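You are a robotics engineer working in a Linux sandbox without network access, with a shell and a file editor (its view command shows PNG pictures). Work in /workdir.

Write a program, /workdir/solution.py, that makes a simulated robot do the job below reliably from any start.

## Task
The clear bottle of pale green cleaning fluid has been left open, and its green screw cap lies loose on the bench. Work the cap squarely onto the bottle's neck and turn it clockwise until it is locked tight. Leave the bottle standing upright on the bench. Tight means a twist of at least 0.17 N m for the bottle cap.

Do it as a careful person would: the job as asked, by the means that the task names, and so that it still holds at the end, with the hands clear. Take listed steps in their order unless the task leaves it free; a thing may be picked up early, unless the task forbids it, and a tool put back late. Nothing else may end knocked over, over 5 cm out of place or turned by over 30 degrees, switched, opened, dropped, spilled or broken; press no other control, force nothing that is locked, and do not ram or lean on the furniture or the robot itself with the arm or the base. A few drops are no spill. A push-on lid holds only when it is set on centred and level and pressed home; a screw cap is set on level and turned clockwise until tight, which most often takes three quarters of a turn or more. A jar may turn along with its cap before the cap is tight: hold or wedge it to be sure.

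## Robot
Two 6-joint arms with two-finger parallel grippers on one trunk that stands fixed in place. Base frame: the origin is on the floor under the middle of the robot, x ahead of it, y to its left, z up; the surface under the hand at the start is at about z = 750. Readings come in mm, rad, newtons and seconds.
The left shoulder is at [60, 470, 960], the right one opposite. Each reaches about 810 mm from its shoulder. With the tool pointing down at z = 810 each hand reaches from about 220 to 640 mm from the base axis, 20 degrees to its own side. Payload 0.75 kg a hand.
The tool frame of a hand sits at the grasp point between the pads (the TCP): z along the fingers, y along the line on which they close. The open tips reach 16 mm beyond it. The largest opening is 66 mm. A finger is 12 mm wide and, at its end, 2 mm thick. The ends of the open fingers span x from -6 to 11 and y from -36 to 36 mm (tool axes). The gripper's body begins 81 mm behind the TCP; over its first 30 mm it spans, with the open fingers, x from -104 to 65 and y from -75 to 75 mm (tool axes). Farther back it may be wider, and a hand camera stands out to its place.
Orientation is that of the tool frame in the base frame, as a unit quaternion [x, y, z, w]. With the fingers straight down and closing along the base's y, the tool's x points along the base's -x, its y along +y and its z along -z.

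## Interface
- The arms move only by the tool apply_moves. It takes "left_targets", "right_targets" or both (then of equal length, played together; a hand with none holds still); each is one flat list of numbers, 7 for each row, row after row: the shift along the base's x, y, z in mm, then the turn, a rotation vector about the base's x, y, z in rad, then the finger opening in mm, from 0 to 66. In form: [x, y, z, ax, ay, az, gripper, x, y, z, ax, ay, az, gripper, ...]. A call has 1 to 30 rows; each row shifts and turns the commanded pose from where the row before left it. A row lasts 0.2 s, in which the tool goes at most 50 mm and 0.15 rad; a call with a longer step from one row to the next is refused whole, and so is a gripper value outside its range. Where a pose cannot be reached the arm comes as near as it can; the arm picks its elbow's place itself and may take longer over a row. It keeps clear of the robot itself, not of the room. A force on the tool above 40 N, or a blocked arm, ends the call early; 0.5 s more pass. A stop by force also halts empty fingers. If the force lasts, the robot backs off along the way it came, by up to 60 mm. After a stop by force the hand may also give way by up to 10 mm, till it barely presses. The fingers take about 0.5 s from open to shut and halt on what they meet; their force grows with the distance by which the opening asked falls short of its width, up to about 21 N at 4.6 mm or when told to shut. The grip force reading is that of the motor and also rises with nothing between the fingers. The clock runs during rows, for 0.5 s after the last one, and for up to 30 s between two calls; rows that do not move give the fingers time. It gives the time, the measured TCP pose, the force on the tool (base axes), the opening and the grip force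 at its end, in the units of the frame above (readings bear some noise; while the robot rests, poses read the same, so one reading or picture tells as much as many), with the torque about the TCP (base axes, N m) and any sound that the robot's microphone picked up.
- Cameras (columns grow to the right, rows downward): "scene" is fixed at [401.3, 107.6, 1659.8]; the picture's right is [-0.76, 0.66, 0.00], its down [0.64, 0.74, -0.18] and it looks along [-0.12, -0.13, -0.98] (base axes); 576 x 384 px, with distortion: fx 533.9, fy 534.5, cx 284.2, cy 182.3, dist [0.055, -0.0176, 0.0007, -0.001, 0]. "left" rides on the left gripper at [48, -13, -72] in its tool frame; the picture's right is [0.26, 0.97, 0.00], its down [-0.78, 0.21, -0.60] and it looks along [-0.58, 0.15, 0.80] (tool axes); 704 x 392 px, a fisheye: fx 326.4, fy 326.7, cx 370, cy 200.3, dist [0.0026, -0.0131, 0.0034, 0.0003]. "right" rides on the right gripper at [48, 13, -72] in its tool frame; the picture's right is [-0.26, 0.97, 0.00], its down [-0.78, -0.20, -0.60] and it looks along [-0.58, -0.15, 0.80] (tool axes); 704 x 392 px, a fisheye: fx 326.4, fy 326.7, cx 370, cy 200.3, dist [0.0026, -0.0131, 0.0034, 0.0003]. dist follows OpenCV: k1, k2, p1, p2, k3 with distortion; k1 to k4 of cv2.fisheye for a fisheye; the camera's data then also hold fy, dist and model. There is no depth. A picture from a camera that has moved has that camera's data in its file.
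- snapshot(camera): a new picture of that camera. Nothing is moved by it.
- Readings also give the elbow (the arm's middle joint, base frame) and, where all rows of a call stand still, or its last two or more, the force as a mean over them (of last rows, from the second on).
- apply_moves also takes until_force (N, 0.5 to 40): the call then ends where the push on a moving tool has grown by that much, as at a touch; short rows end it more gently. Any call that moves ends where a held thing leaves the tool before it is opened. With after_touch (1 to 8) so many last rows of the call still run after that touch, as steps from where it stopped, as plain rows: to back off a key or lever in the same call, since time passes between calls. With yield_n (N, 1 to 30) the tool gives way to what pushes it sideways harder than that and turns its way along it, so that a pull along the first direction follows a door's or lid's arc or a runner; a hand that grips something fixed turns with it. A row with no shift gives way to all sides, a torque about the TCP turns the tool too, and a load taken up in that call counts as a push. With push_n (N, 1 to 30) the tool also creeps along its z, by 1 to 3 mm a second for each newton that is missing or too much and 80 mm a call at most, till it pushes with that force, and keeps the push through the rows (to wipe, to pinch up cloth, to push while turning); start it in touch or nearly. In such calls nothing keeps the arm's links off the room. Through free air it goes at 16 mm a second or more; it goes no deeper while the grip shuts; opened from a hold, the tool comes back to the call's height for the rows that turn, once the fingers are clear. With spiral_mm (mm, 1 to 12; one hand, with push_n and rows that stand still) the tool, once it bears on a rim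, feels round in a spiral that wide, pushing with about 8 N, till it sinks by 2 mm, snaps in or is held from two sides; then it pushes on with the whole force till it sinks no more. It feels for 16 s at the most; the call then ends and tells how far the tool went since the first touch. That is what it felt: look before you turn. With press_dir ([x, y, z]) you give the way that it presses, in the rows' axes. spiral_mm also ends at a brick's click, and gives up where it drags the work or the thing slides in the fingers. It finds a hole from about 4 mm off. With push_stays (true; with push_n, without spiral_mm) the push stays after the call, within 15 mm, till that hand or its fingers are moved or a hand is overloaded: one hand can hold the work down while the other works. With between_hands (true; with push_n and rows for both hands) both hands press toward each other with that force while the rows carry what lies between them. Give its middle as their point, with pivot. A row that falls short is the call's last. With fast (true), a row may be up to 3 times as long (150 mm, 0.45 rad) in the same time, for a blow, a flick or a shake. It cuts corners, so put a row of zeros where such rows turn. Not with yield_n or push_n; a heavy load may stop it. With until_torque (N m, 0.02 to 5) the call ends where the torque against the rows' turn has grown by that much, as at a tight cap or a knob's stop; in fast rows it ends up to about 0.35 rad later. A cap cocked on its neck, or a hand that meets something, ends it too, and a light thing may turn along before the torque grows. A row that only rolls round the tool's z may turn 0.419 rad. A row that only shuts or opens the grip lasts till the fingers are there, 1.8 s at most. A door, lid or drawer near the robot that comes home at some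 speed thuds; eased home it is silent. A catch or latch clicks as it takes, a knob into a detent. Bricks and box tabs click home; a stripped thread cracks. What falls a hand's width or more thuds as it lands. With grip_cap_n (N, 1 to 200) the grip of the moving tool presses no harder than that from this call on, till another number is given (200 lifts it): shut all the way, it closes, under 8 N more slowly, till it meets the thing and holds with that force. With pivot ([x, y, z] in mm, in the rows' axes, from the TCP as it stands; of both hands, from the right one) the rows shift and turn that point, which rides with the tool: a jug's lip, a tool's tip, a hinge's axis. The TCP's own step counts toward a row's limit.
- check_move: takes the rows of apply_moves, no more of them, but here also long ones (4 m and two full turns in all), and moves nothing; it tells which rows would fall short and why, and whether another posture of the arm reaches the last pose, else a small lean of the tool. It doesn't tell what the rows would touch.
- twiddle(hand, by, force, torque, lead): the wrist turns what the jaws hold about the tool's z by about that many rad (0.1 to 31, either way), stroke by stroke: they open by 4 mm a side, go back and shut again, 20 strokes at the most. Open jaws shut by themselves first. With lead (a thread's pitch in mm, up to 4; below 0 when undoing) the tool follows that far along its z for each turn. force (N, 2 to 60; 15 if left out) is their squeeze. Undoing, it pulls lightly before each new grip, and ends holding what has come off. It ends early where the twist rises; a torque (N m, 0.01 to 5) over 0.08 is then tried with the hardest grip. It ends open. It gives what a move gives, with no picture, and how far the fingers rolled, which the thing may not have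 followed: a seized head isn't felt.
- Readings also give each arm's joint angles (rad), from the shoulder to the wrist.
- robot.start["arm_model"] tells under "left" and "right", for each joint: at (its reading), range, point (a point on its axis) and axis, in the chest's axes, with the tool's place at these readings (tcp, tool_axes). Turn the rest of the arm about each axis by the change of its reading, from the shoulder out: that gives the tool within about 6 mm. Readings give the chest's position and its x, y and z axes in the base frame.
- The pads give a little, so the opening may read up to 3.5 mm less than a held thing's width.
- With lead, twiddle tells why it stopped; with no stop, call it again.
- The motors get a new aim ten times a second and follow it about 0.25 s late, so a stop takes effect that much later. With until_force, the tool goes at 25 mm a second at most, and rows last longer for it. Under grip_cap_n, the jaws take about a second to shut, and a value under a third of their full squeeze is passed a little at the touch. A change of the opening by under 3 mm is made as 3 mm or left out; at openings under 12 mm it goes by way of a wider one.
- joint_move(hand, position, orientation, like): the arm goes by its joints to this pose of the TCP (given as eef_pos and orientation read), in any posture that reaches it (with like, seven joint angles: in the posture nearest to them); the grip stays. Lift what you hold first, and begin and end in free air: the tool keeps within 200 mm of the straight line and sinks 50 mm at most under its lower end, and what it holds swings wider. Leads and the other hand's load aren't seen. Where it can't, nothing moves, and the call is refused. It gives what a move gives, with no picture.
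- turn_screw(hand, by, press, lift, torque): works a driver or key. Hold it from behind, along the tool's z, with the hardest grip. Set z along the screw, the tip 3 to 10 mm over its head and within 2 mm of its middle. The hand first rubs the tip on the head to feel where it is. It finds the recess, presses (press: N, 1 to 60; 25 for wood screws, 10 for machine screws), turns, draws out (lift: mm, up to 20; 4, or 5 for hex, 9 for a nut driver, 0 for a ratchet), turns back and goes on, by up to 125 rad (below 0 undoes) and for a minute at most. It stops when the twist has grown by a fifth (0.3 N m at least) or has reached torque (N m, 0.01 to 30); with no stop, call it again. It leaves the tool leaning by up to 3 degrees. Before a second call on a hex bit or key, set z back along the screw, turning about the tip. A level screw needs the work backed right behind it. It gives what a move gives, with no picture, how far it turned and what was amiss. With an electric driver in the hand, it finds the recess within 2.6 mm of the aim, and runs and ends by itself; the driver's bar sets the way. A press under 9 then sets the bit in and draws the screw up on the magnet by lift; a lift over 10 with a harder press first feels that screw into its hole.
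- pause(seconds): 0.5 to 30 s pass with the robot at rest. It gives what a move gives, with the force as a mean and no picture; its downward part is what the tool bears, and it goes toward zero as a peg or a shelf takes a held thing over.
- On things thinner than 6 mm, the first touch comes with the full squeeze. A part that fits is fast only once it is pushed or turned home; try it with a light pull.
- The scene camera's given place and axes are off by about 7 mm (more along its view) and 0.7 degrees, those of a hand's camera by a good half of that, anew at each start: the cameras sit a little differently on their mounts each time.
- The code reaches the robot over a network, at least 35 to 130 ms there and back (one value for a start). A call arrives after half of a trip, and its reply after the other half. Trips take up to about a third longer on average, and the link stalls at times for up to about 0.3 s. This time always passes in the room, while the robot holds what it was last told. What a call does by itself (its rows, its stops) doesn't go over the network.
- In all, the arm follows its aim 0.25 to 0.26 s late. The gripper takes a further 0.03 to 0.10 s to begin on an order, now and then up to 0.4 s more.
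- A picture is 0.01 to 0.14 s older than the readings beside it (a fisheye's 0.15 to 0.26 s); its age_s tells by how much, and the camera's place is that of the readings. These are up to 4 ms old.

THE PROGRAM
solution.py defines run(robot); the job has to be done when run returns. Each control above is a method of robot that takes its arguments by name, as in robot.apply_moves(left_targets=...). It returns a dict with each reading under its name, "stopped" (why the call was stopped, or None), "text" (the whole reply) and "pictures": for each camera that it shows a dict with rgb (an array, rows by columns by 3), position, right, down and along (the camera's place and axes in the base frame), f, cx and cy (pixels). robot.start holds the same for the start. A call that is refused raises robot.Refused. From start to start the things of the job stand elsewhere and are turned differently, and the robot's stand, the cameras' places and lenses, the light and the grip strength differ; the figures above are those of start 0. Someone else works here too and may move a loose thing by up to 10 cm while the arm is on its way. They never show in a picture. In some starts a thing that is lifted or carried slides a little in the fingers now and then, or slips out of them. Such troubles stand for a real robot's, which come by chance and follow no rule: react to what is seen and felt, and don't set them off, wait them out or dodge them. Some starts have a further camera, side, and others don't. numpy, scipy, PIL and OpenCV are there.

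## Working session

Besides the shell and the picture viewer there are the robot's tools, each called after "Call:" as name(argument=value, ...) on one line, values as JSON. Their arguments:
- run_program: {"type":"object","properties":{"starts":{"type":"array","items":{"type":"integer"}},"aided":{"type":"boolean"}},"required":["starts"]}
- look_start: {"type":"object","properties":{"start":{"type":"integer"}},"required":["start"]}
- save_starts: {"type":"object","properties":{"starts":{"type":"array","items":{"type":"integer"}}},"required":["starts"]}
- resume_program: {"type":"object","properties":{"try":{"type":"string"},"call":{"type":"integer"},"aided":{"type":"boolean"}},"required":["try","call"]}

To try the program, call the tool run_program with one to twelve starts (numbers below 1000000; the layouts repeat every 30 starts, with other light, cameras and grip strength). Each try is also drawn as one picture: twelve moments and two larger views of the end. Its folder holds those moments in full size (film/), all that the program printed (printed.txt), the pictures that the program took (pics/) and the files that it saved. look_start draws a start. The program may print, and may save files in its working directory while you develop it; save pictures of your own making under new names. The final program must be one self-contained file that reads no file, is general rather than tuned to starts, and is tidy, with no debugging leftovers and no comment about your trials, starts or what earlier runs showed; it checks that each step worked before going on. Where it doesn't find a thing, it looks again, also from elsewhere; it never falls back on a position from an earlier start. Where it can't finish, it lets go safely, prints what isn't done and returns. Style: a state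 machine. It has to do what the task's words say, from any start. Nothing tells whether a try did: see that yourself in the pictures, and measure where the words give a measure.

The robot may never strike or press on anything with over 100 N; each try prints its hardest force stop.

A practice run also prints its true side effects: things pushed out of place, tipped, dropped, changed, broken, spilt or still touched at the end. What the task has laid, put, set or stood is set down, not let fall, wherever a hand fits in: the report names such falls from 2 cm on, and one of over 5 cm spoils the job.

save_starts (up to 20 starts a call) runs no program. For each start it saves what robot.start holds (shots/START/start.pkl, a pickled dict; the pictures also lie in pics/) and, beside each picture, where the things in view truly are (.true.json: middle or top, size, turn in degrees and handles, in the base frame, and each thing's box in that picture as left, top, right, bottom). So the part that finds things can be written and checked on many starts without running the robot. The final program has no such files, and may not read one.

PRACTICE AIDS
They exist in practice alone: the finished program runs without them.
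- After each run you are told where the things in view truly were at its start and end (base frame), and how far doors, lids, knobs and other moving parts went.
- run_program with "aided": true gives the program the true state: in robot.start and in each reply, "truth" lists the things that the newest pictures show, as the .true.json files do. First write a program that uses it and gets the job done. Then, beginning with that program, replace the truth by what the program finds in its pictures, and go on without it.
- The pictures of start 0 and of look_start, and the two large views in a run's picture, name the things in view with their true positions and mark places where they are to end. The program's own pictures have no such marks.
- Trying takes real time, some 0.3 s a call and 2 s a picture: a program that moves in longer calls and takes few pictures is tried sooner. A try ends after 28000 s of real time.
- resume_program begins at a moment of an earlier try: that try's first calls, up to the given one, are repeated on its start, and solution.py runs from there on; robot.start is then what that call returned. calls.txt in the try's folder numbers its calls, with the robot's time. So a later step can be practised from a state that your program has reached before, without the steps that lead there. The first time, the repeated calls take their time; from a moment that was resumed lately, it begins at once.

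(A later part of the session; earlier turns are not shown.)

```bash
cd /workdir && wc -l src/*.py && cat src/a_vision.py
```

```text
  277 src/a_vision.py
  264 src/b_arm.py
  430 src/c_job.py
   41 src/e2.py
   24 src/e3.py
   12 src/e4.py
    9 src/e5.py
   17 src/e6.py
   17 src/e7.py
   17 src/f1.py
  275 src/old_a_vision.py
  206 src/old_b_arm.py
  257 src/old_c_job.py
    8 src/s10.py
   37 src/z_debug.py
 1891 total
"""Screw the loose green cap onto the bottle of cleaning fluid."""
from collections import namedtuple
from itertools import combinations

import cv2
import numpy as np
from scipy.ndimage import map_coordinates
from scipy.optimize import least_squares
from scipy.spatial.transform import Rotation

# Lengths are in mm, angles in rad, forces in N and torques in N m.
BENCH_Z = 750.0
BOTTLE_RADIUS, BOTTLE_HEIGHT = 32.0, 178.0
Part = namedtuple("Part", "radius height level solid")
CAP = Part(16.65, 15.2, 8.0, True)
RING = Part(16.85, 1.2, 160.0, False)       # the green ring at the foot of the bottle's neck
CAPPED = Part(16.7, 21.7, 170.2, True)      # ring and tight cap as one
Sighting = namedtuple("Sighting", "centre axis share")
OPEN, LOOSE, SHUT = 66.0, 48.0, 0.0

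X, Y, Z = np.eye(3)
DEG = np.pi / 180
STILL = np.zeros(6)
LEVERS = np.array([1, 1, 1, 200, 200, 200])     # makes a step's turn comparable with its shift


# ---------------------------------------------------------------- geometry

def norm(v):
    return np.linalg.norm(v, axis=-1)


def unit(v):
    return v / np.maximum(norm(v), 1e-9)[..., None]


def turn(rotvec):
    return Rotation.from_rotvec(rotvec).as_matrix()


def rotvec(matrix):
    return Rotation.from_matrix(matrix).as_rotvec()


def angle(a, b):
    return float(np.arccos(np.clip(unit(a) @ unit(b), -1, 1)))


def align(a, b):
    """The smallest turn that takes direction a to direction b."""
    return turn(unit(np.cross(a, b)) * angle(a, b))


def at_height(point, z):
    return np.array([point[0], point[1], z], float)


def spokes(axis, count):
    """Unit vectors spread evenly round an axis."""
    u = unit(np.cross(axis, Y if abs(axis[1]) < 0.9 else X))
    a = np.arange(count)[:, None] * 2 * np.pi / count
    return np.cos(a) * u + np.sin(a) * np.cross(axis, u)


def lattice(*steps):
    return np.stack(np.meshgrid(*steps), -1).reshape(-1, len(steps))


def tamed(misses):
    """Residuals for a least squares fit in which outliers count little."""
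    return 0.5 * np.sign(misses) * np.sqrt(np.log1p(misses ** 2))


def attitude(azimuth, pitch, roll=0.0):
    """Tool axes for fingers that point along azimuth, pitch below the horizontal."""
    return turn(Z * azimuth) @ turn(Y * (pitch + np.pi / 2)) @ turn(Z * roll)


class Pose(namedtuple("Pose", "p R")):
    """A place and a rotation matrix whose columns are the axes."""

    def __matmul__(self, other):
        return Pose(self.at(other.p), self.R @ other.R)

    def at(self, local):
        return self.p + np.asarray(local, float) @ self.R.T

    def inverse(self):
        return Pose(-self.p @ self.R, self.R.T)

    def shifted(self, shift):
        return Pose(self.p + shift, self.R)

    def rolled(self, roll):
        return Pose(self.p, self.R @ turn(Z * roll))

    def step_to(self, other):
        """The shift and the turn, in base axes, that lead to another pose."""
        return np.append(other.p - self.p, rotvec(other.R @ self.R.T))

    def stepped(self, step):
        return Pose(self.p + step[:3], turn(step[3:]) @ self.R)


# ------------------------------------------------------------------ vision

class View:
    """A picture together with its camera's lens and pose."""

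    def __init__(self, picture):
        axes = np.array([picture["right"], picture["down"], picture["along"]]).T
        self.pose = Pose(np.array(picture["position"], float), turn(rotvec(axes)))
        self.focal = np.array([picture["f"], picture.get("fy", picture["f"])])
        self.centre = np.array([picture["cx"], picture["cy"]])
        self.dist = np.array(picture.get("dist", np.zeros(5)), float)
        self.fisheye = picture.get("model") == "fisheye"
        self.rgb = np.ascontiguousarray(picture["rgb"], np.uint8)
        smooth = cv2.GaussianBlur(self.rgb.astype(np.float32), (0, 0), 0.7)
        r, g, b = self.channels = np.moveaxis(smooth + 8, 2, 0)
        self.light = smooth.max(2)
        self.green = np.log(g / np.maximum(r, b))
        self.chroma = g - np.maximum(r, b)

    def scale(self, points):
        """Pixels to the mm at these points."""
        return self.focal[0] / norm(points - self.pose.p)

    def _distort(self, xy):
        k = self.dist
        r2 = (xy ** 2).sum(-1, keepdims=True)
        if self.fisheye:
            return xy * (1 + r2 * (k[0] + r2 * (k[1] + r2 * (k[2] + r2 * k[3]))))
        skew = k[[3, 2]]
        return xy * (1 + r2 * (k[0] + r2 * (k[1] + r2 * k[4])) + 2 * (xy @ skew)[..., None]) + r2 * skew

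    def project(self, points):
        local = self.pose.inverse().at(points)
        xy, depth = local[..., :2], local[..., 2]
        if self.fisheye:
            xy = unit(xy) * np.arctan2(norm(xy), depth)[..., None]
        else:
            xy = xy / np.maximum(depth, norm(xy))[..., None]
        return self._distort(xy) * self.focal + self.centre

    def bearings(self, pixels):
        """Sight lines through pixels, in the camera's axes."""
        xy = goal = (np.asarray(pixels, float) - self.centre) / self.focal
        for _ in range(8):
            xy = xy + goal - self._distort(xy)
        r = norm(xy)[..., None]
        if self.fisheye:
            return np.concatenate([unit(xy) * np.sin(r), np.cos(r)], -1)
        return unit(np.concatenate([xy, np.ones_like(r)], -1))

    @staticmethod
    def sample(image, pixels):
        """Image values at pixels; NaN outside the picture."""
        return map_coordinates(image, [pixels[..., 1], pixels[..., 0]], order=1, cval=np.nan)


def edge_offsets(profiles, steps, contrast):
    """Where each profile passes half way from its first level to its last; NaN if it doesn't."""
    first, last = profiles[:, :3].mean(1), profiles[:, -3:].mean(1)
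    found = np.full(len(profiles), np.nan)
    for i in np.flatnonzero(last - first > contrast):
        rise = profiles[i] - (first[i] + last[i]) / 2
        k = int(np.argmin(np.cumsum(rise)[:-1]))
        found[i] = np.interp(0, rise[k:k + 2], steps[k:k + 2])
    return found


def silhouette(view, part, centre, axis, count):
    """Pixels along the outline of a part (or of many, for many centres) and their outward normals."""
    out = spokes(axis, count)
    centre = centre[..., None, :]
    sight = centre + part.radius * out - view.pose.p
    end = np.where(((sight * out).sum(-1) < 0) == (sight @ axis < 0), -0.5, 0.5)
    hub = centre + end[..., None] * part.height * axis
    pixels = view.project(hub + part.radius * out)
    along = view.project(hub + part.radius * out + 0.1 * np.cross(axis, out)) - pixels
    normal = unit(along[..., ::-1] * [1, -1])
    return pixels, normal * np.sign((normal * (pixels - view.project(hub))).sum(-1, keepdims=True))


def likeness(view, part, centres, axis):
    """How much of a green outline shows where the part would have it, for each of the centres."""
    pixels, normal = silhouette(view, part, centres, axis, 24)
    step = normal * np.maximum(1.5 * view.scale(centres), 1.0)[:, None, None]
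    rim, outside = view.sample(view.green, pixels - step), view.sample(view.green, pixels + 1.7 * step)
    score = np.nan_to_num(np.clip((rim - outside) / 0.15, -0.3, 1)).mean(1)
    inner = 0.4 * pixels + 0.6 * view.project(centres)[:, None]
    filled = (view.sample(view.chroma, inner) > 0.7 * np.maximum(view.sample(view.chroma, pixels - step), 8)).mean(1)
    return score * np.minimum(2 * (filled if part.solid else 1 - filled), 1)


def green_edges(view, pixels, normal, reach):
    """Where green ends along each normal, within reach of its pixel; NaN if it doesn't."""
    steps = np.arange(-reach - 2, reach + 2.1, 0.5)
    lines = pixels[:, None] + steps[:, None] * normal[:, None]
    colour = np.stack([view.sample(channel, lines) for channel in view.channels], -1)
    green = view.sample(view.green, lines)
    ending = np.clip((green[:, :-8] - green[:, 8:] - np.maximum(green[:, 8:] - 0.1, 0)) / 0.1, 0, 1)
    strength = np.nan_to_num(norm(colour[:, 5:-3] - colour[:, 3:-5]) * ending)
    peak = steps[4 + strength.argmax(1)]
    weight = strength ** 2 * (np.abs(steps[4:-4] - peak[:, None]) < 1.6) + 1e-9
    offset = np.where(strength.max(1) > 6, weight @ steps[4:-4] / weight.sum(1), np.nan)
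    return pixels + offset[:, None] * normal


def likeliest(view, part, centres, axis):
    batches = np.array_split(centres, len(centres) // 3000 + 1)
    scores = np.concatenate([likeness(view, part, batch, axis) for batch in batches])
    return centres[np.argmax(scores)], scores.max()


def fit_part(views, part, centre, axis, shifts, tilts=()):
    """Fit the part's outline to its edges in the views; shifts and tilts are the guess's likely errors."""
    guess = np.append(centre, axis)
    leeway = np.array([(*shift, 0, 0, 0) for shift in shifts] + [(0, 0, 0, *tilt) for tilt in tilts])

    def outlines(x):
        place = guess + x @ leeway
        return [silhouette(view, part, place[:3], unit(place[3:]), 72) for view in views]

    def misses(x, edges):
        return np.concatenate([((edge - pixels) * normal).sum(1) / max(0.15 * view.scale(centre), 0.35)
                               for view, edge, (pixels, normal) in zip(views, edges, outlines(x))])

    def cost(x, edges):
        return np.append(tamed(np.nan_to_num(misses(x, edges))), x)

    x = np.zeros(len(leeway))
    for reach in (3.5, 2.5, 1.5):
        edges = [green_edges(view, *line, max(reach * view.scale(centre), 2.0)) for view, line in zip(views, outlines(x))]
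        x = least_squares(cost, x, args=(edges,), max_nfev=30).x
    place = guess + x @ leeway
    return Sighting(place[:3], unit(place[3:]), float((np.abs(misses(x, edges)) < 2.5).mean()))


def find_near(view, part, guess, axis, shifts, tilts=()):
    """A sighting of the part within about twice the likely errors of a guess, or None."""
    spread = lattice(*[np.linspace(-2, 2, max(2 * int(size) + 1, 11)) for size in norm(shifts)])
    centre, score = likeliest(view, part, guess + spread @ shifts, axis)
    seen = fit_part([view], part, centre, axis, shifts, tilts)
    TRACE("near", "cap" if part.solid else "ring", seen.centre, seen.axis / DEG, score, seen.share)
    return seen if score > 0.4 and seen.share > (0.4 if part.solid else 0.25) else None


def find_on_bench(view, part):
    """The centre of the cap that lies flat, or of the standing bottle's ring, anywhere within reach; or None."""
    centres = lattice(np.arange(190, 660, 2.0), np.arange(-420, 420, 2.0), BENCH_Z + part.level)
    to_green = cv2.distanceTransform((view.green < 0.12).astype(np.uint8), cv2.DIST_L2, 3)
    centres = centres[view.sample(to_green, view.project(centres)) < view.scale(centres) * part.radius]
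    if not len(centres):
        return None
    centre, score = likeliest(view, part, centres, Z)
    if not view.fisheye:
        TRACE("scene", "cap" if part.solid else "ring", centre, score)
        return centre if score > (0.75 if part.solid else 0.4) else None
    seen = fit_part([view], part, centre, Z, np.diag([30, 30, 3]))
    TRACE("found", "cap" if part.solid else "ring", seen.centre, score, seen.share)
    return seen.centre if score > 0.45 and seen.share > 0.6 else None


def bottle_stripe(view, bottle):
    """The colours along the side of the held bottle that faces the camera, one for each mm."""
    towards = unit(bottle.inverse().at(view.pose.p) * [1, 1, 0])
    side = BOTTLE_RADIUS * turn(np.linspace(-0.4, 0.4, 15)[:, None] * Z) @ towards
    pixels = view.project(bottle.at(side + np.arange(-130.0, -30.0)[:, None, None] * Z))
    return np.stack([view.sample(view.green, pixels) * 3, view.sample(np.log(view.light + 8), pixels)], -1).mean(1)


def slid_by(before, after):
    """How far a stripe has shifted downward, in mm."""
    before, after = (np.nan_to_num(stripe[2:] - stripe[:-2]) for stripe in (before, after))
    shifts = np.arange(-5, 31)
    return shifts[np.argmax([(before * np.roll(after, shift, 0)).sum() for shift in shifts])]
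```

```bash
cd /workdir && cat src/b_arm.py
```

```text
# -------------------------------------------------------------------- arms

class Trouble(Exception):
    """A step did not work out."""


class Arm:
    """One arm, moved and read in true poses: its readings corrected by a calibration."""

    JOINTS = [0, 1, 3, 4, 5, 6]
    # How far friction keeps each moving joint behind its command (the shoulder at a reach of 500 mm).
    LAG = np.array([2, 21, 8, 2, 3, 2]) * 1e-3
    # Likely size of the errors: six joint zeros, then the camera mount's turn and shift.
    SPREAD = np.array([0.7 * DEG] * 3 + [3 * DEG] * 3 + [0.35 * DEG] * 3 + [3.5] * 3)
    # Straight parts of an open finger's outline, in tool axes: from, to, and the way out of the finger.
    FINGER_EDGES = np.array([[(1, 33, 15.8), (5, 33, 15.8), (0, -0.8, 0.6)],
                             [(8.3, 38, 12), (13.8, 38, -4), (1, 0, 0)]])

    def __init__(self, robot, side, readings):
        self.robot, self.side, self.readings = robot, side, readings
        model = robot.start["arm_model"][side]
        chest = Pose(np.array(readings["chest position"]), np.array(readings["chest axes"]).T)
        self.zero = np.array(model["at"])[self.JOINTS]
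        self.limits = np.array(model["range"])[self.JOINTS].T
        self.points = chest.at(model["point"])[self.JOINTS]
        self.axes = unit(np.array(model["axis"])[self.JOINTS]) @ chest.R.T
        self.tool = chest @ Pose(np.array(model["tcp"]), turn(rotvec(np.array(model["tool_axes"]).T)))
        self.shoulder = self.points[1]
        self.errors = np.zeros(12)
        self.grip = OPEN

    def read(self, name):
        return np.array(self.readings[f"{self.side}_{name}"], float)

    @property
    def joints(self):
        """The joint readings, refined by the finer reading of the tool's pose."""
        q = self.read("joint angles")[self.JOINTS]
        pose, jacobian = self.forward(q)
        return q + self.joint_step(jacobian, pose.step_to(self.read_pose))

    @property
    def read_pose(self):
        return Pose(self.read("eef_pos"), Rotation.from_quat(self.read("orientation")).as_matrix())

    @property
    def pose(self):
        return self.forward(self.joints + self.errors[:6])[0]

    def azimuth(self, point):
        return np.arctan2(point[1] - self.shoulder[1], point[0] - self.shoulder[0])

    def facing(self, point, pitch=np.pi / 2, roll=0.0, slant=0.0):
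        """The pose at a point with the fingers pointing away from the shoulder, pitch below the horizontal."""
        return Pose(point, attitude(self.azimuth(point) + slant, pitch, roll))

    def forward(self, q):
        """The tool's pose and the Jacobian at joint angles q."""
        chain, axes, points = Pose(np.zeros(3), np.eye(3)), [], []
        for axis, point, R in zip(self.axes, self.points, turn(self.axes * (q - self.zero)[:, None])):
            axes.append(chain.R @ axis)
            points.append(chain.at(point))
            chain = chain @ Pose(point - R @ point, R)
        pose = chain @ self.tool
        return pose, np.hstack([np.cross(axes, pose.p - points), axes]).T

    @staticmethod
    def joint_step(jacobian, step):
        weighted = jacobian.T * LEVERS ** 2
        return np.linalg.solve(weighted @ jacobian + 25 * np.eye(6), weighted @ step)

    def solve_from(self, q, goal):
        """Joint readings near q that put the tool truly at goal; None if there are none."""
        for _ in range(40):
            pose, jacobian = self.forward(q + self.errors[:6])
            miss = pose.step_to(goal)
            if norm(miss * LEVERS) < 0.02:
                break
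            step = self.joint_step(jacobian, miss)
            q = np.clip(q + step * min(1, 0.5 / np.abs(step).max()), *self.limits)
        return q if norm(miss * LEVERS) < 2 else None

    def solve(self, goal):
        """The posture for goal in which forearm and wrist are least rolled; None if it is out of reach."""
        found = [self.solve_from(np.array([self.zero[0], 0.3, 1.4, 0.0, bend, 0.0]), goal) for bend in (1, -1)]
        return min((q for q in found if q is not None), key=lambda q: abs(q[3]) + abs(q[5]), default=None)

    def at_ease(self, goal):
        """Whether goal is reached with neither the elbow nor the wrist stretched straight."""
        q = self.solve(goal)
        return q is not None and q[2] > 0.8 and abs(q[4]) > 0.25

    def call(self, control, **arguments):
        try:
            reply = getattr(self.robot, control)(**arguments)
        except self.robot.Refused as refusal:
            raise Trouble(str(refusal)) from refusal
        self.readings.update(reply)
        return reply

    def apply(self, steps, **options):
        rows = [float(value) for step in steps for value in (*step, self.grip)]
        return self.call("apply_moves", **{f"{self.side}_targets": rows}, **options)

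    def play(self, steps):
        for first in range(0, len(steps), 30):
            stopped = self.apply(steps[first:first + 30])["stopped"]
            if stopped:
                raise Trouble(stopped)

    def move(self, goal, pace=20.0, boost=1.0):
        """Move straight towards goal, pace mm a row.

        Each joint's command runs ahead by what friction takes; at the end it comes back, lest the joint creep on."""
        start, q = self.pose, self.joints
        sweep = self.azimuth(goal.p) - self.azimuth(start.p)
        step = start.step_to(Pose(goal.p, turn(-Z * sweep) @ goal.R))
        count = int(max(norm(step[:3]) / pace, (norm(step[3:]) + abs(sweep)) / 0.1)) + 1
        lag = boost * self.LAG * [1, norm((start.at(-100 * Z) - self.shoulder)[:2]) / 500, 1, 1, 1, 1]
        lead, aims = np.zeros(6), [q]
        for share in np.arange(1, count + 1) / count:
            p, R = start.stepped(step * share)
            ahead = self.solve_from(q, Pose(p, turn(Z * (self.azimuth(p) - self.azimuth(start.p))) @ R))
            if ahead is None:
                raise Trouble(f"the {self.side} hand cannot reach {np.round(goal.p)}")
            q, lead = ahead, np.clip(lead + 15 * (ahead - q), -lag, lag)
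            aims.append(q + lead)
        poses = [self.forward(aim)[0] for aim in aims + [q + lead, q, q]]
        self.play([a.step_to(b) for a, b in zip(poses, poses[1:])])
        TRACE("      miss", -self.pose.step_to(goal) * [1, 1, 1, 1 / DEG, 1 / DEG, 1 / DEG], "of", step[:3])

    def lower(self, depth):
        """Lower the hand by depth, or till it bears lightly on something; tell whether it does."""
        goal, strain = self.pose.shifted(-depth * Z), 0.0
        while self.pose.p[2] > goal.p[2] + 1 and strain < 9:
            aim = Pose(at_height(goal.p, max(self.pose.p[2] - 5, goal.p[2] - 1)), goal.R)
            self.move(aim, 2.6)
            strain += self.pose.p[2] - aim.p[2]
        return strain >= 9

    def go(self, goal, within=8.0, pace=20.0):
        """Move to goal, and make up for the soft joints till the tool is within so many mm."""
        strain, miss, boost = np.zeros(3), np.zeros(6), 1.0
        for _ in range(8):
            self.move(goal, pace, boost)
            earlier, miss = miss, self.pose.step_to(goal)
            boost *= 0.7 if miss[:3] @ earlier[:3] < 0 else 1
            strain += miss[:3]
            if norm(strain) > 28 or (norm(miss[:3]) < within and norm(miss[3:]) < (0.5 + 0.5 * within) * DEG):
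                break
        if norm(miss[:3]) > within + 4:
            raise Trouble(f"the {self.side} hand does not get to {np.round(goal.p)}")

    def rise(self, z, pace=20.0):
        """Go straight up to height z, if the tool is lower."""
        if self.pose.p[2] < z - 8:
            self.go(Pose(at_height(self.pose.p, z), self.pose.R), 8, pace)

    def wind(self, roll):
        """Roll the wrist to this joint angle."""
        for _ in range(3):
            if abs(roll - self.joints[5]) > 0.2:
                self.move(self.pose.rolled(np.clip(roll - self.joints[5], -2.9, 2.9)))

    def swing(self, goal):
        """Go to goal by the joints, for large changes of the wrist's posture."""
        q = self.solve(goal)
        if q is None:
            raise Trouble(f"the {self.side} hand cannot reach {np.round(goal.p)}")
        aim = self.forward(q)[0]
        self.call("joint_move", hand=self.side, position=aim.p.tolist(),
                  orientation=Rotation.from_matrix(aim.R).as_quat().tolist(), like=np.insert(q, 2, 0).tolist())

        self.grip = opening
        self.play([STILL] * 4)

    def holds(self, width):
        return self.grip == SHUT and abs(self.read("width") - width) < 4

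    def camera_fix(self, q, errors):
        """What takes the hand camera's given pose to its true one."""
        mount = Pose(errors[9:], turn(errors[6:9]))
        return self.forward(q + errors[:6])[0] @ mount @ self.forward(q)[0].inverse()

    def snapshot(self):
        self.call("pause", seconds=0.5)
        return View(self.robot.snapshot(camera=self.side)["pictures"][self.side])

    def look(self):
        view = self.snapshot()
        view.pose = self.camera_fix(self.joints, self.errors) @ view.pose
        return view

    def calibrate(self, shots):
        """Find the errors from (joints, view) pairs: sight lines to the same detail of the room
        have to meet, and the fingers have to show where they are."""
        first, second, rays_a, rays_b = match_details([view for _, view in shots])
        if len(first) < 150:
            return False
        joints, lens = shots[0]
        mount = self.forward(joints)[0].inverse() @ lens.pose
        starts, ends, ways = np.concatenate([self.FINGER_EDGES, self.FINGER_EDGES * (1, -1, 1)]).swapaxes(0, 1)
        marks = np.linspace(starts, ends, 3)
        light = np.percentile([view.light for _, view in shots], 80, axis=0)

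        def shown_at(x, points):
            errors = x * self.SPREAD
            return lens.project((lens.pose @ (Pose(errors[9:], turn(errors[6:9])) @ mount).inverse()).at(points))

        def ray_misses(x):
            p, R = map(np.array, zip(*(self.camera_fix(q, x * self.SPREAD) @ view.pose for q, view in shots)))
            a, b = np.einsum("nij,nj->ni", R[first], rays_a), np.einsum("nij,nj->ni", R[second], rays_b)
            base = unit(p[second] - p[first])
            across_a, across_b = np.cross(base, a), np.cross(base, b)
            return lens.focal[0] * (across_a * b).sum(1) / np.hypot(norm(across_a), norm(across_b))

        def misses(x, scale, edges, normal):
            rays = ray_misses(x) / scale
            fingers = np.nan_to_num(((shown_at(x, marks) - edges) * normal).sum(2)).ravel()
            return np.concatenate([tamed(rays), 3 * np.arcsinh(fingers / 3), x])

        x = np.zeros(12)
        normal = unit((shown_at(x, ends) - shown_at(x, starts))[:, ::-1] * [1, -1])
        normal *= np.sign(((shown_at(x, starts + ways) - shown_at(x, starts)) * normal).sum(1))[:, None]
        for scale, reach in ((6.0, 0), (2.0, 0), (0.7, 20), (0.7, 7)):
            steps = np.linspace(-reach, reach, 41)
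            lines = shown_at(x, marks)[:, :, None] + steps[:, None] * normal[:, None]
            offsets = edge_offsets(View.sample(light, lines).reshape(-1, len(steps)), steps, 30)
            edges = shown_at(x, marks) + offsets.reshape(3, -1, 1) * normal
            fit = least_squares(misses, x, args=(scale, edges, normal), max_nfev=30)
            x = fit.x
            if reach: TRACE("fingers", offsets)
        doubt = np.sqrt(np.diag(np.linalg.inv(fit.jac.T @ fit.jac))) * self.SPREAD
        self.errors = x * self.SPREAD
        TRACE("cal", self.side, self.errors[:9] / DEG, self.errors[9:], "doubt", doubt[:6] / DEG, len(first), np.median(np.abs(ray_misses(x))))
        return np.median(np.abs(ray_misses(x))) < 0.8 and doubt[3:6].max() < 0.8 * DEG


def match_details(views):
    """Details seen in two views each: the views' numbers and the sight lines in camera axes."""
    brightest = np.max([view.light for view in views], axis=0)
    room = cv2.erode((brightest > 110).astype(np.uint8), np.ones((13, 13)))
    sift = cv2.SIFT_create(1200, contrastThreshold=0.02, enable_precise_upscale=True)
    details = {}
    for i, view in enumerate(views):
        points, marks = sift.detectAndCompute(cv2.cvtColor(view.rgb, cv2.COLOR_RGB2GRAY), room)
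        if len(points) > 20:
            details[i] = view.bearings([point.pt for point in points]), unit(np.sqrt(marks))
    matches = [(np.zeros(0, int), np.zeros(0, int), np.zeros((0, 3)), np.zeros((0, 3)))]
    for i, j in combinations(details, 2):
        gaps = np.sqrt(np.maximum(2 - 2 * details[i][1] @ details[j][1].T, 0))
        nearest, two = gaps.argmin(1), np.partition(gaps, 1, axis=1)
        clear = (two[:, 0] < 0.8 * two[:, 1]) & (gaps.argmin(0)[nearest] == np.arange(len(gaps)))
        a, b = details[i][0][clear], details[j][0][nearest[clear]]
        if len(a) < 20:
            continue
        _, fits = cv2.findEssentialMat(a[:, :2] / a[:, 2:], b[:, :2] / b[:, 2:], np.eye(3), cv2.RANSAC, 0.999, 0.005)
        if fits is not None and fits.sum() >= 18:
            keep = np.flatnonzero(fits)
            matches.append((np.full(len(keep), i), np.full(len(keep), j), a[keep], b[keep]))
    return [np.concatenate(column) for column in zip(*matches)]
```

```bash
cd /workdir && sed -n 1,330p src/c_job.py
```

```text
# --------------------------------------------------------------------- job

# Viewpoints of each hand: place, then azimuth, pitch and roll in degrees.
TOURS = {
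    "right": [((330, -200, 990), 0, 88, 40), ((400, -130, 1000), 20, 60, 80), ((330, -260, 1020), -20, 62, -20),
              ((420, -220, 985), 15, 75, 10), ((310, -130, 1040), -20, 50, 45), ((390, -150, 985), 0, 85, 75),
              ((320, -220, 985), 0, 88, 5)],
    "left": [((340, 140, 1000), 0, 88, -55), ((390, 60, 1000), -20, 62, -80), ((300, 170, 1040), 20, 65, -5),
             ((400, 130, 990), 0, 82, -10), ((310, 60, 1030), 15, 48, -40), ((400, 90, 1050), -15, 40, -25),
             ((300, 200, 1010), 0, 85, -10)]}
WORK_SPOT = np.array([375.0, -70.0, BENCH_Z])       # where both hands reach well
WAITING_SPOT = WORK_SPOT + [25, -170, 40]           # for the right hand, while the bottle is brought
CLEAR_Z = BENCH_Z + BOTTLE_HEIGHT + 72
GRIP_LEVEL = 76.0
PERCHED_CAP, SEATED_CAP = 26.0, 16.5       # the cap's centre above the ring
THREAD_LEAD = 3.5 / (2 * np.pi)
LEAST_TURN = 200 * DEG      # a cap that binds sooner is cocked
STROKE = 2.7                # how far the wrist rolls to either side
TIGHT_TORQUE = 0.17
HAND_BODY = lattice(np.linspace(-116, 65, 10), np.linspace(-75, 75, 9), [-81])
MOST_STEPS, MOST_TROUBLES = 120, 10


def level_distance(a, b):
    return norm((a - b)[..., :2])


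class Job:
    """A state machine: each state does one step, checks it and returns the next state."""

    def __init__(self, robot):
        self.robot = robot
        readings = dict(robot.start)
        self.left, self.right = Arm(robot, "left", readings), Arm(robot, "right", readings)
        self.ring = None            # the standing bottle's ring, as the left hand sees it
        self.neck = None            # the same, as the right hand sees it
        self.ring_in_hand = None
        self.cap_in_hand = None
        self.bottle_goal = None     # where the bottle's foot is to be carried
        self.cap_on_neck = False
        self.turned = 0.0
        self.torques = []
        self.tight = False
        self.standing = False

    # ------------------------------------------------------------- helpers

    def scene(self):
        return View(self.robot.snapshot(camera="scene")["pictures"]["scene"])

    @staticmethod
    def viewpoints(arm):
        return [arm.facing(np.array(place, float), pitch * DEG, roll * DEG, azimuth * DEG)
                for place, azimuth, pitch, roll in TOURS[arm.side]]

    def locate(self, arm, part, name):
        """Look for a part on the bench: from here, and then from one viewpoint after another."""
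        for viewpoint in self.viewpoints(arm):
            for look in (arm.look, self.scene):
                centre = find_on_bench(look(), part)
                if centre is not None:
                    return centre
            arm.move(viewpoint)
        raise Trouble(f"the {name} is not to be seen")

    @property
    def bottle(self):
        """The held bottle's pose, with its origin in the ring."""
        return self.left.pose @ self.ring_in_hand

    @property
    def way_back(self):
        """The level direction in which the left hand draws off the bottle."""
        return -unit(self.left.pose.R[:, 2] * [1, 1, 0])

    def side_grip(self, ring, back=0.0):
        """The left hand's pose so far back from gripping the bottle; near the shoulder it is steeper and slanted."""
        reach = level_distance(ring, self.left.shoulder)
        pitch, slant = np.interp(reach, [400, 450], [33, 17]), np.interp(reach, [320, 400], [-35, 0])
        grip = self.left.facing(ring - (RING.level - GRIP_LEVEL) * Z, pitch * DEG, 0.0, slant * DEG)
        return grip.shifted(-back * unit(grip.R[:, 2] * [1, 1, 0]))

    @staticmethod
    def overhead(grip):
        """The pose from which the left hand comes down beside the bottle."""
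        return Pose(at_height(grip.p, CLEAR_Z), attitude(np.arctan2(grip.R[1, 2], grip.R[0, 2]), 17 * DEG))

    @staticmethod
    def cap_grip(cap, R):
        return Pose(cap - R @ [1.0, 0, 7.0] + 2.5 * Z, R)

    def cap_attitude(self, cap):
        """The most upright attitude in which the right hand gets at the cap; None if the bottle is in the way."""
        right, bottle = self.right, self.bottle.p
        leans = (90, 0), (90, 40), (90, -40), (90, 80), (90, -80), (78, 0), (66, 0), (56, 0), (46, 0)
        grips = [self.cap_grip(cap, right.facing(cap, pitch * DEG, roll * DEG).R) for pitch, roll in leans]
        grips = [grip for grip in grips if right.at_ease(grip)] or grips[-1:]
        if right.solve(grips[-1]) is None:
            raise Trouble("the cap is out of reach")
        for grip in grips:
            body = grip.at(HAND_BODY)
            if (level_distance(bottle, right.shoulder) > level_distance(cap, right.shoulder)
                    and level_distance(body, bottle).min() > BOTTLE_RADIUS + 30
                    and level_distance(body, bottle + 140 * self.way_back).min() > 120):
                TRACE("attitude", 90 - angle(grip.R[:, 2], -Z) / DEG + .1, right.solve(grip)[5] / DEG)
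                return grip.R
        return None

    def see_held_cap(self, view):
        """The cap's centre and axis in the right tool's frame."""
        hand, cap = self.right.pose, self.cap_in_hand
        axis = hand.R @ cap.axis
        seen = self.right.holds(2 * CAP.radius) and find_near(
            view, CAP, hand.at(cap.centre), axis, hand.R.T * [[5], [1], [5]], [0.15 * np.cross(hand.R[:, 1], axis)])
        if not seen:
            raise Trouble("the cap is not in the hand")
        TRACE("in hand", hand.inverse().at(seen.centre), seen.axis @ hand.R / DEG)
        return Sighting(hand.inverse().at(seen.centre), seen.axis @ hand.R, seen.share)

    def cap_at(self, centre):
        """The right hand's pose that holds the cap level with its centre here."""
        R = self.right.facing(centre).R
        R = align(R @ self.cap_in_hand.axis, Z) @ R
        return Pose(centre - R @ self.cap_in_hand.centre, R)

    @property
    def cap_level(self):
        """How high the held cap is above the ring."""
        TRACE("OFFSET", self.right.pose.at(self.cap_in_hand.centre) - self.neck)
        return (self.right.pose.at(self.cap_in_hand.centre) - self.neck)[2]

    def sees_cap_on_neck(self, gap):
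        """Whether the right camera shows the cap square on the upright neck, about so many mm from screwed down."""
        centre = self.neck + (CAPPED.level - RING.level + gap) * Z
        seen = find_near(self.right.look(), CAPPED, centre, Z, np.diag([7, 7, 4]))
        TRACE("seat", seen and seen.centre - centre)
        return seen is not None and seen.share > 0.6 and abs(seen.centre[2] - centre[2]) < 4

    def hover_over_neck(self, roll):
        right = self.right
        right.set_grip(LOOSE)
        right.rise(self.neck[2] + SEATED_CAP + 35, 6)
        right.go(right.facing(self.neck + (SEATED_CAP + 32) * Z, roll=right.joints[5]), 6)
        right.wind(roll)

    def grip_seated_cap(self):
        right = self.right
        grip = right.facing(self.neck + (SEATED_CAP + 7) * Z, roll=right.joints[5])
        right.go(grip.shifted(20 * Z), 2, 6)
        right.go(grip, 1.0, 4)
        right.set_grip(SHUT)
        if not right.holds(2 * CAP.radius):
            raise Trouble("the fingers do not find the cap on the neck")

    def turn_cap(self, by, press=0.0):
        """Turn the held cap clockwise along its thread; give the torque that this takes."""
        right = self.right
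        hand, roll = right.pose, right.joints[5]
        right.move(Pose(hand.p - Z * (by * THREAD_LEAD + press), align(hand.R[:, 2], -Z) @ hand.R).rolled(by))
        self.turned += right.joints[5] - roll
        return right.read("moment")[2]

    def twist(self, count):
        """The mean of the last torques, less the wrist's own friction, which the first ones show."""
        return sum(self.torques[-count:]) / count - np.clip(np.mean(self.torques[:10]), 0.03, 0.1)

    def lower_bottle(self):
        self.left.lower(self.bottle.p[2] - self.ring[2] + 10)
        self.ring = at_height(self.bottle.p, self.ring[2])

    def release_bottle(self):
        self.left.set_grip(OPEN)
        self.left.move(self.left.pose.shifted(65 * self.way_back), 5)

    def free_right_hand(self):
        """Leave the cap on the neck, or else lay it on the bench, and draw the hand back."""
        right = self.right
        if right.holds(2 * CAP.radius) and not self.cap_on_neck:
            right.move(right.pose.shifted(40 * Z), 6)
            right.go(right.facing(at_height(WAITING_SPOT, right.pose.p[2])), 12)
            right.go(right.facing(WAITING_SPOT))
            right.lower(40)
        right.set_grip(LOOSE)
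        right.move(right.pose.shifted(45 * Z), 6)
        right.wind(0.0)
        right.go(self.viewpoints(right)[-1], 12)

    # -------------------------------------------------------------- states

    def calibrate(self):
        """Let each hand look round, to learn where its camera and fingers truly are."""
        for arm in (self.right, self.left):
            shots = []
            for shift in (0, 25):
                for viewpoint in self.viewpoints(arm):
                    arm.move(viewpoint.shifted(shift * (X + Z)), 25)
                    shots.append((arm.joints, arm.snapshot()))
                if arm.calibrate(shots):
                    break
            else:
                raise Trouble(f"the {arm.side} hand's pictures do not fit together")
        return self.find_bottle

    def find_bottle(self):
        """Find the bottle by the green ring on its neck, and bring the left hand round to its side."""
        left = self.left
        above = left.facing(self.locate(left, RING, "open bottle"), 75 * DEG)
        left.go(Pose(above.at([25, 0, -100]), above.R))
        ring = find_on_bench(left.look(), RING)
        if ring is None or norm(ring - above.p) > 45:
            raise Trouble("the bottle is not where it was")
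        left.swing(self.overhead(self.side_grip(ring, 70)))
        self.ring, again = ring, find_on_bench(self.scene(), RING)
        if again is not None and norm(again - ring) > 45:
            raise Trouble("the bottle is not where it was")
        return self.grip_bottle

    def grip_bottle(self):
        left = self.left
        left.go(self.side_grip(self.ring, 65), 3, 12)
        seen = find_near(left.look(), RING, self.ring, Z, np.diag([8, 8, 2]))
        if seen is None:
            raise Trouble("the bottle is not where it was")
        self.ring = seen.centre
        for back, within in ((36, 1.5), (18, 2.0), (2, 2.5)):
            left.go(self.side_grip(self.ring, back), within, 5)
        left.set_grip(SHUT)
        if not left.holds(2 * BOTTLE_RADIUS):
            raise Trouble("the bottle is not in the hand")
        self.ring_in_hand = left.pose.inverse() @ Pose(self.ring, np.eye(3))
        return self.take_stock

    def take_stock(self):
        """Choose the next step from what the hands hold."""
        if not self.left.holds(2 * BOTTLE_RADIUS):
            return self.withdraw_left
        if self.cap_on_neck:
            return self.check_seat
        if not self.right.holds(2 * CAP.radius):
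            return self.pick_cap
        if level_distance(self.bottle.p, WORK_SPOT) > 20:
            self.bottle_goal = WORK_SPOT + 12 * Z
            return self.carry_bottle
        return self.find_neck

    def pick_cap(self):
        right = self.right
        cap = self.locate(right, CAP, "cap")
        R = self.cap_attitude(cap)
        if R is None:
            lift = 12 if self.bottle.p[1] > cap[1] else CAP.height + 8
            self.bottle_goal = np.array([WORK_SPOT[0] + 35, cap[1] + 210, BENCH_Z + lift])
            return self.carry_bottle
        right.set_grip(OPEN)
        for offset, within in (((40, 0, -140), 8), ((0, 0, -55), 3), ((0, 0, -24), 1.2)):
            right.go(self.cap_grip(cap, R).shifted(R @ offset), within, 20 if within > 2 else 8)
            seen = find_on_bench(right.look(), CAP)
            if seen is None or norm(seen - cap) > 4 * within + 8:
                raise Trouble("the cap is not where it was")
            cap = seen
        right.go(self.cap_grip(cap, R), 1.5, 5)
        right.set_grip(SHUT)
        self.cap_in_hand = Sighting(right.pose.inverse().at(cap) * [1, 0, 1], right.pose.R[2], 1.0)
        right.go(right.pose.shifted(20 * Z), 6, 6)
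        self.cap_in_hand = self.see_held_cap(right.look())
        right.go(right.facing(WAITING_SPOT), 12)
        return self.take_stock

    def carry_bottle(self):
        """Carry the open bottle upright just above the bench, and stop if it slides in the fingers."""
        left, lift = self.left, (self.bottle_goal[2] - BENCH_Z) * Z
        stripe = bottle_stripe(left.look(), self.bottle)
        start = self.bottle.shifted(lift)
        fingers = self.side_grip(self.bottle_goal).R[:, 2] * [1, 1, 0]
        way = start.step_to(Pose(at_height(self.bottle_goal, start.p[2]), align(-self.way_back, fingers) @ start.R))
        left.go(left.pose.shifted(lift), 5, 4)
        for share in np.linspace(0, 1, int(norm(way[:3]) / 35) + 2)[1:]:
            slid = slid_by(stripe, bottle_stripe(left.look(), self.bottle))
            TRACE("slid", slid)
            if slid > 3 or not left.holds(2 * BOTTLE_RADIUS):
                break
            left.move(start.stepped(share * way) @ self.ring_in_hand.inverse(), 8)
        return self.stand_bottle

    def stand_bottle(self):
        """Set the bottle down and let it stand by itself before it is gripped anew."""
        self.lower_bottle()
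        self.release_bottle()
        return self.grip_bottle

    def find_neck(self):
        """Measure the held cap, and the neck from two sides, with the same camera."""
        right, neck, views = self.right, self.bottle.p, []
        right.rise(neck[2] + 70)
        for number, offset in enumerate(([-5, -48, 0], [-5, 48, 0], [-5, -40, 0], [-35, 0, -20])):
            over = self.cap_at(neck + 52 * Z)
            right.go(over.shifted(right.facing(neck).R @ offset - 50 * over.R[:, 2] * [1, 1, 0]), 6)
            view = right.look()
            if number == 0:
                self.cap_in_hand = self.see_held_cap(view)
            seen = find_near(view, RING, neck, Z, np.diag([6, 6, 4] if views else [20, 20, 5]))
            neck = seen.centre if seen else neck
            if seen and seen.share > 0.6:
                views.append(view)
            if len(views) == 2:
                self.neck = fit_part(views, RING, neck, Z, np.diag([9, 9, 4])).centre
                TRACE("neck", self.neck, "from left's", self.neck - self.bottle.p)
                return self.seat_cap
        raise Trouble("the neck is not to be seen")

    def seat_cap(self):
        """Set the cap level on the neck, and feel for the opening if it bears on the rim."""
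        right = self.right
        right.go(self.cap_at(self.neck + (PERCHED_CAP + 16) * Z), 4, 10)
        seen = self.see_held_cap(right.look())
        if norm(seen.centre - self.cap_in_hand.centre) > 3.5 or angle(seen.axis, self.cap_in_hand.axis) > 9 * DEG:
            raise Trouble("the cap slides in the fingers")
        right.go(self.cap_at(self.neck + (PERCHED_CAP + 5) * Z), 1.0, 3)
        right.lower(self.cap_level - SEATED_CAP - 1)
        if self.cap_level > SEATED_CAP + 3:
            right.apply([STILL] * 10, push_n=6, spiral_mm=4, press_dir=[0, 0, -1])
        if self.cap_level > SEATED_CAP + 4.5:
            raise Trouble("the cap does not go onto the neck")
        self.cap_on_neck, self.turned, self.torques = True, 0.0, []
        return self.check_seat

    def check_seat(self):
        """Let go of the cap so that it settles squarely, and see that it has."""
        self.hover_over_neck(-STROKE)
```

```bash
cd /workdir && sed -n '331,$p' src/c_job.py; cat mk.sh; cat src/z_debug.py; cat src/f1.py
```

```text
        if self.sees_cap_on_neck(2.0):
            return self.screw_cap
        bare = find_near(self.right.look(), RING, self.neck, Z, np.diag([3, 3, 2]))
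        if bare and bare.share > 0.7:
            self.cap_on_neck = False
            raise Trouble("the cap has fallen off the neck")
        return self.turn_back

    def turn_back(self):
        """Turn a cocked cap anticlockwise, out of the thread, so that it can drop into place."""
        self.hover_over_neck(STROKE)
        self.grip_seated_cap()
        while self.turned > -2 and self.right.joints[5] > 0.2 - STROKE:
            self.turn_cap(-0.29)
        self.turned, self.torques = 0.0, []
        raise Trouble("the cap did not sit squarely")

    def screw_cap(self):
        """Turn the cap till the twist is well over what is asked; the fewer readings tell so, the more."""
        self.grip_seated_cap()
        self.torques.append(self.turn_cap(0.15, press=2))
        while not any(self.twist(count) > TIGHT_TORQUE + margin for count, margin in ((1, 0.22), (6, 0.08), (12, 0.03))):
            if self.right.joints[5] > STROKE:
                TRACE("torques", np.array(self.torques), "turned", self.turned / DEG, "grip", self.right.read("grasp_force"))
                raise Trouble("the cap is not tight yet")
            self.torques.append(self.turn_cap(0.07 if self.twist(1) > 0.09 else 0.25))
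        TRACE("torques", np.array(self.torques), "turned", self.turned / DEG, "grip", self.right.read("grasp_force"))
        self.tight = self.turned > LEAST_TURN
        return self.let_go if self.tight else self.turn_back

    def let_go(self):
        """Take both hands off, and see that the bottle stands by itself with its cap on."""
        self.right.set_grip(LOOSE)
        self.right.rise(self.neck[2] + 60, 8)
        self.release_bottle()
        for height in (60, 90):
            self.right.rise(self.neck[2] + height)
            self.standing = self.standing or self.sees_cap_on_neck(0.0)
        return self.clear_right

    def withdraw_left(self):
        """Take the left hand off the bottle and back to where it overlooks the bench."""
        left = self.left
        if left.pose.p[2] < CLEAR_Z - 50:
            if level_distance(left.pose.p, self.ring) < 55:
                self.release_bottle()
            left.go(self.overhead(left.pose))
        left.swing(self.viewpoints(left)[-1])
        return self.find_bottle

    def withdraw_right(self):
        if not self.cap_on_neck:
            self.free_right_hand()
        return self.take_stock

    def clear_right(self):
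        self.free_right_hand()
        return self.clear_left

    def clear_left(self):
        if self.left.grip == SHUT:
            self.lower_bottle()
            self.release_bottle()
        self.left.move(self.left.pose.shifted(50 * self.way_back + 20 * Z))
        return None

    def run(self):
        remedies = {self.calibrate: self.calibrate, self.find_bottle: self.withdraw_left,
                    self.grip_bottle: self.withdraw_left, self.withdraw_left: self.withdraw_left,
                    self.carry_bottle: self.stand_bottle, self.stand_bottle: self.withdraw_left,
                    self.let_go: self.clear_right}
        endings = {self.clear_right: self.clear_left, self.clear_left: None}
        state, steps, troubles = self.calibrate, 0, 0
        while state:
            steps += 1
            if (steps > MOST_STEPS or troubles > MOST_TROUBLES) and state not in endings:
                state = self.clear_right
            TRACE("=====", state.__name__)
            try:
                state = state()
            except Trouble as trouble:
                TRACE("TROUBLE", trouble)
                print(f"{state.__name__}: {trouble}")
                troubles += 1
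                state = {**remedies, **endings}.get(state, self.withdraw_right)

    def report(self):
        if not self.cap_on_neck:
            return "Not done: the cap is not on the bottle."
        if not self.tight:
            return "Not done: the cap is on the bottle's neck, but not tight."
        if not self.standing:
            return "Not confirmed: the cap was turned tight, but the bottle was not seen standing afterwards."
        return f"Done: the cap is tight after {self.turned / DEG:.0f} degrees, at {self.twist(2):.2f} N m."


def run(robot):
    job = Job(robot)
    job.run()
    print(job.report())
cd /workdir/src; cat a_vision.py b_arm.py $@ z_debug.py > ../solution.py; python3 -m py_compile ../solution.py

# ---- debugging wrapper (not part of the final program)
import pickle as _pk, traceback as _tb, time as _time
_OUT=open('out.txt','w');_LOG=[]
def TRACE(*a):
    def f(x):
        if isinstance(x,(np.ndarray,float,np.floating)): return np.array2string(np.asarray(x,float),precision=2,suppress_small=True,max_line_width=300)
        return str(x)
    print(*[f(x) for x in a],file=_OUT,flush=True)
class _Spy:
    def __init__(s,r): s._r=r;s.start=r.start;s.Refused=r.Refused;s.last=dict(r.start);_LOG.append(('start',{},dict(r.start)))
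    def __getattr__(s,name):
        def f(**kw):
            try: o=getattr(s._r,name)(**kw)
            except s.Refused as e: TRACE('REFUSED',name,e);raise
            _LOG.append((name,kw,{k:v for k,v in o.items() if k!='pictures' or name=='snapshot'}));n=len(_LOG)-1
            if name=='snapshot':
                TRACE(f'#{n} snap',kw['camera'],*[(t['name'][-6:],t['centre'],t.get('yaw'),t.get('tilt'),*[(k,v) for k,v in t.items() if k not in('name','centre','size','yaw','tilt','foot_top_z','box')]) for t in o.get('truth',[]) if t['name'] in('bottle cap','cleaning fluid bottle')])
            elif name=='pause': pass
            elif name=='check_move': TRACE(f'#{n} check',o['text'][:150])
            else:
                hs=[kw['hand']] if 'hand' in kw else [h for h in('left','right') if h+'_targets' in kw] or ['right']
                for h in hs:
                    d=''
                    if h+'_targets' in kw:
                        r=np.reshape(kw[h+'_targets'],(-1,7));d='%dr [%s] [%s]'%(len(r),' '.join('%.1f'%v for v in r[:,:3].sum(0)),' '.join('%.1f'%v for v in r[:,3:6].sum(0)/DEG))
                    j=lambda v:'['+' '.join(str(x) for x in v)+']'
                    TRACE(f'#{n}',name[:5],h[0],d,*[f'{k}={v}' for k,v in kw.items() if not isinstance(v,(list,str))],'>',j(o[h+'_eef_pos']),'q7',o[h+'_joint angles'][6],'F',j(o[h+'_wrist_force']),'M',j(o[h+'_moment']),'w',o[h+'_width'],o[h+'_grasp_force'],'t',o['t'],o['stopped'] or '')
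                ex=[l for l in o['text'].split('\n') if not l.startswith(('t:','left_','right_','chest','left joints allow','right joints allow'))]
                if ex: TRACE('     ',ex)
            return o
        return f
_run=run
def run(robot):
    try: _run(_Spy(robot))
    except BaseException: TRACE(_tb.format_exc());raise
    finally: _pk.dump(_LOG,open('log.pkl','wb'));TRACE('cpu',_time.process_time())
# fault injection (dev only)
_J=Job
class Job(_J):
    def __init__(s,robot):
        _J.__init__(s,robot);s.n=0
        s.mode=MODES[int(abs(robot.start['left_eef_pos'][0])*10+.5)%len(MODES)];TRACE("TROUBLE MODE",s.mode);print(s.mode)
    def seat_cap(s):
        s.n+=1
        if s.n==1 and s.mode=='drop':
            s.right.go(s.right.pose.shifted([-10,-40,0]));s.right.set_grip(LOOSE);s.right.set_grip(SHUT)
        if s.n==1 and s.mode=='off':
            s.neck=s.neck+[5,4,0]
        if s.n==1 and s.mode=='perch':
            s.right.go(s.cap_at(s.neck+[3.5,0,42]),4);s.right.go(s.cap_at(s.neck+[3.5,0,30]),1.5,3);s.right.lower(6)
            s.cap_on_neck=True;return s.check_seat
        return _J.seat_cap(s)
MODES=['drop','off','perch']
```

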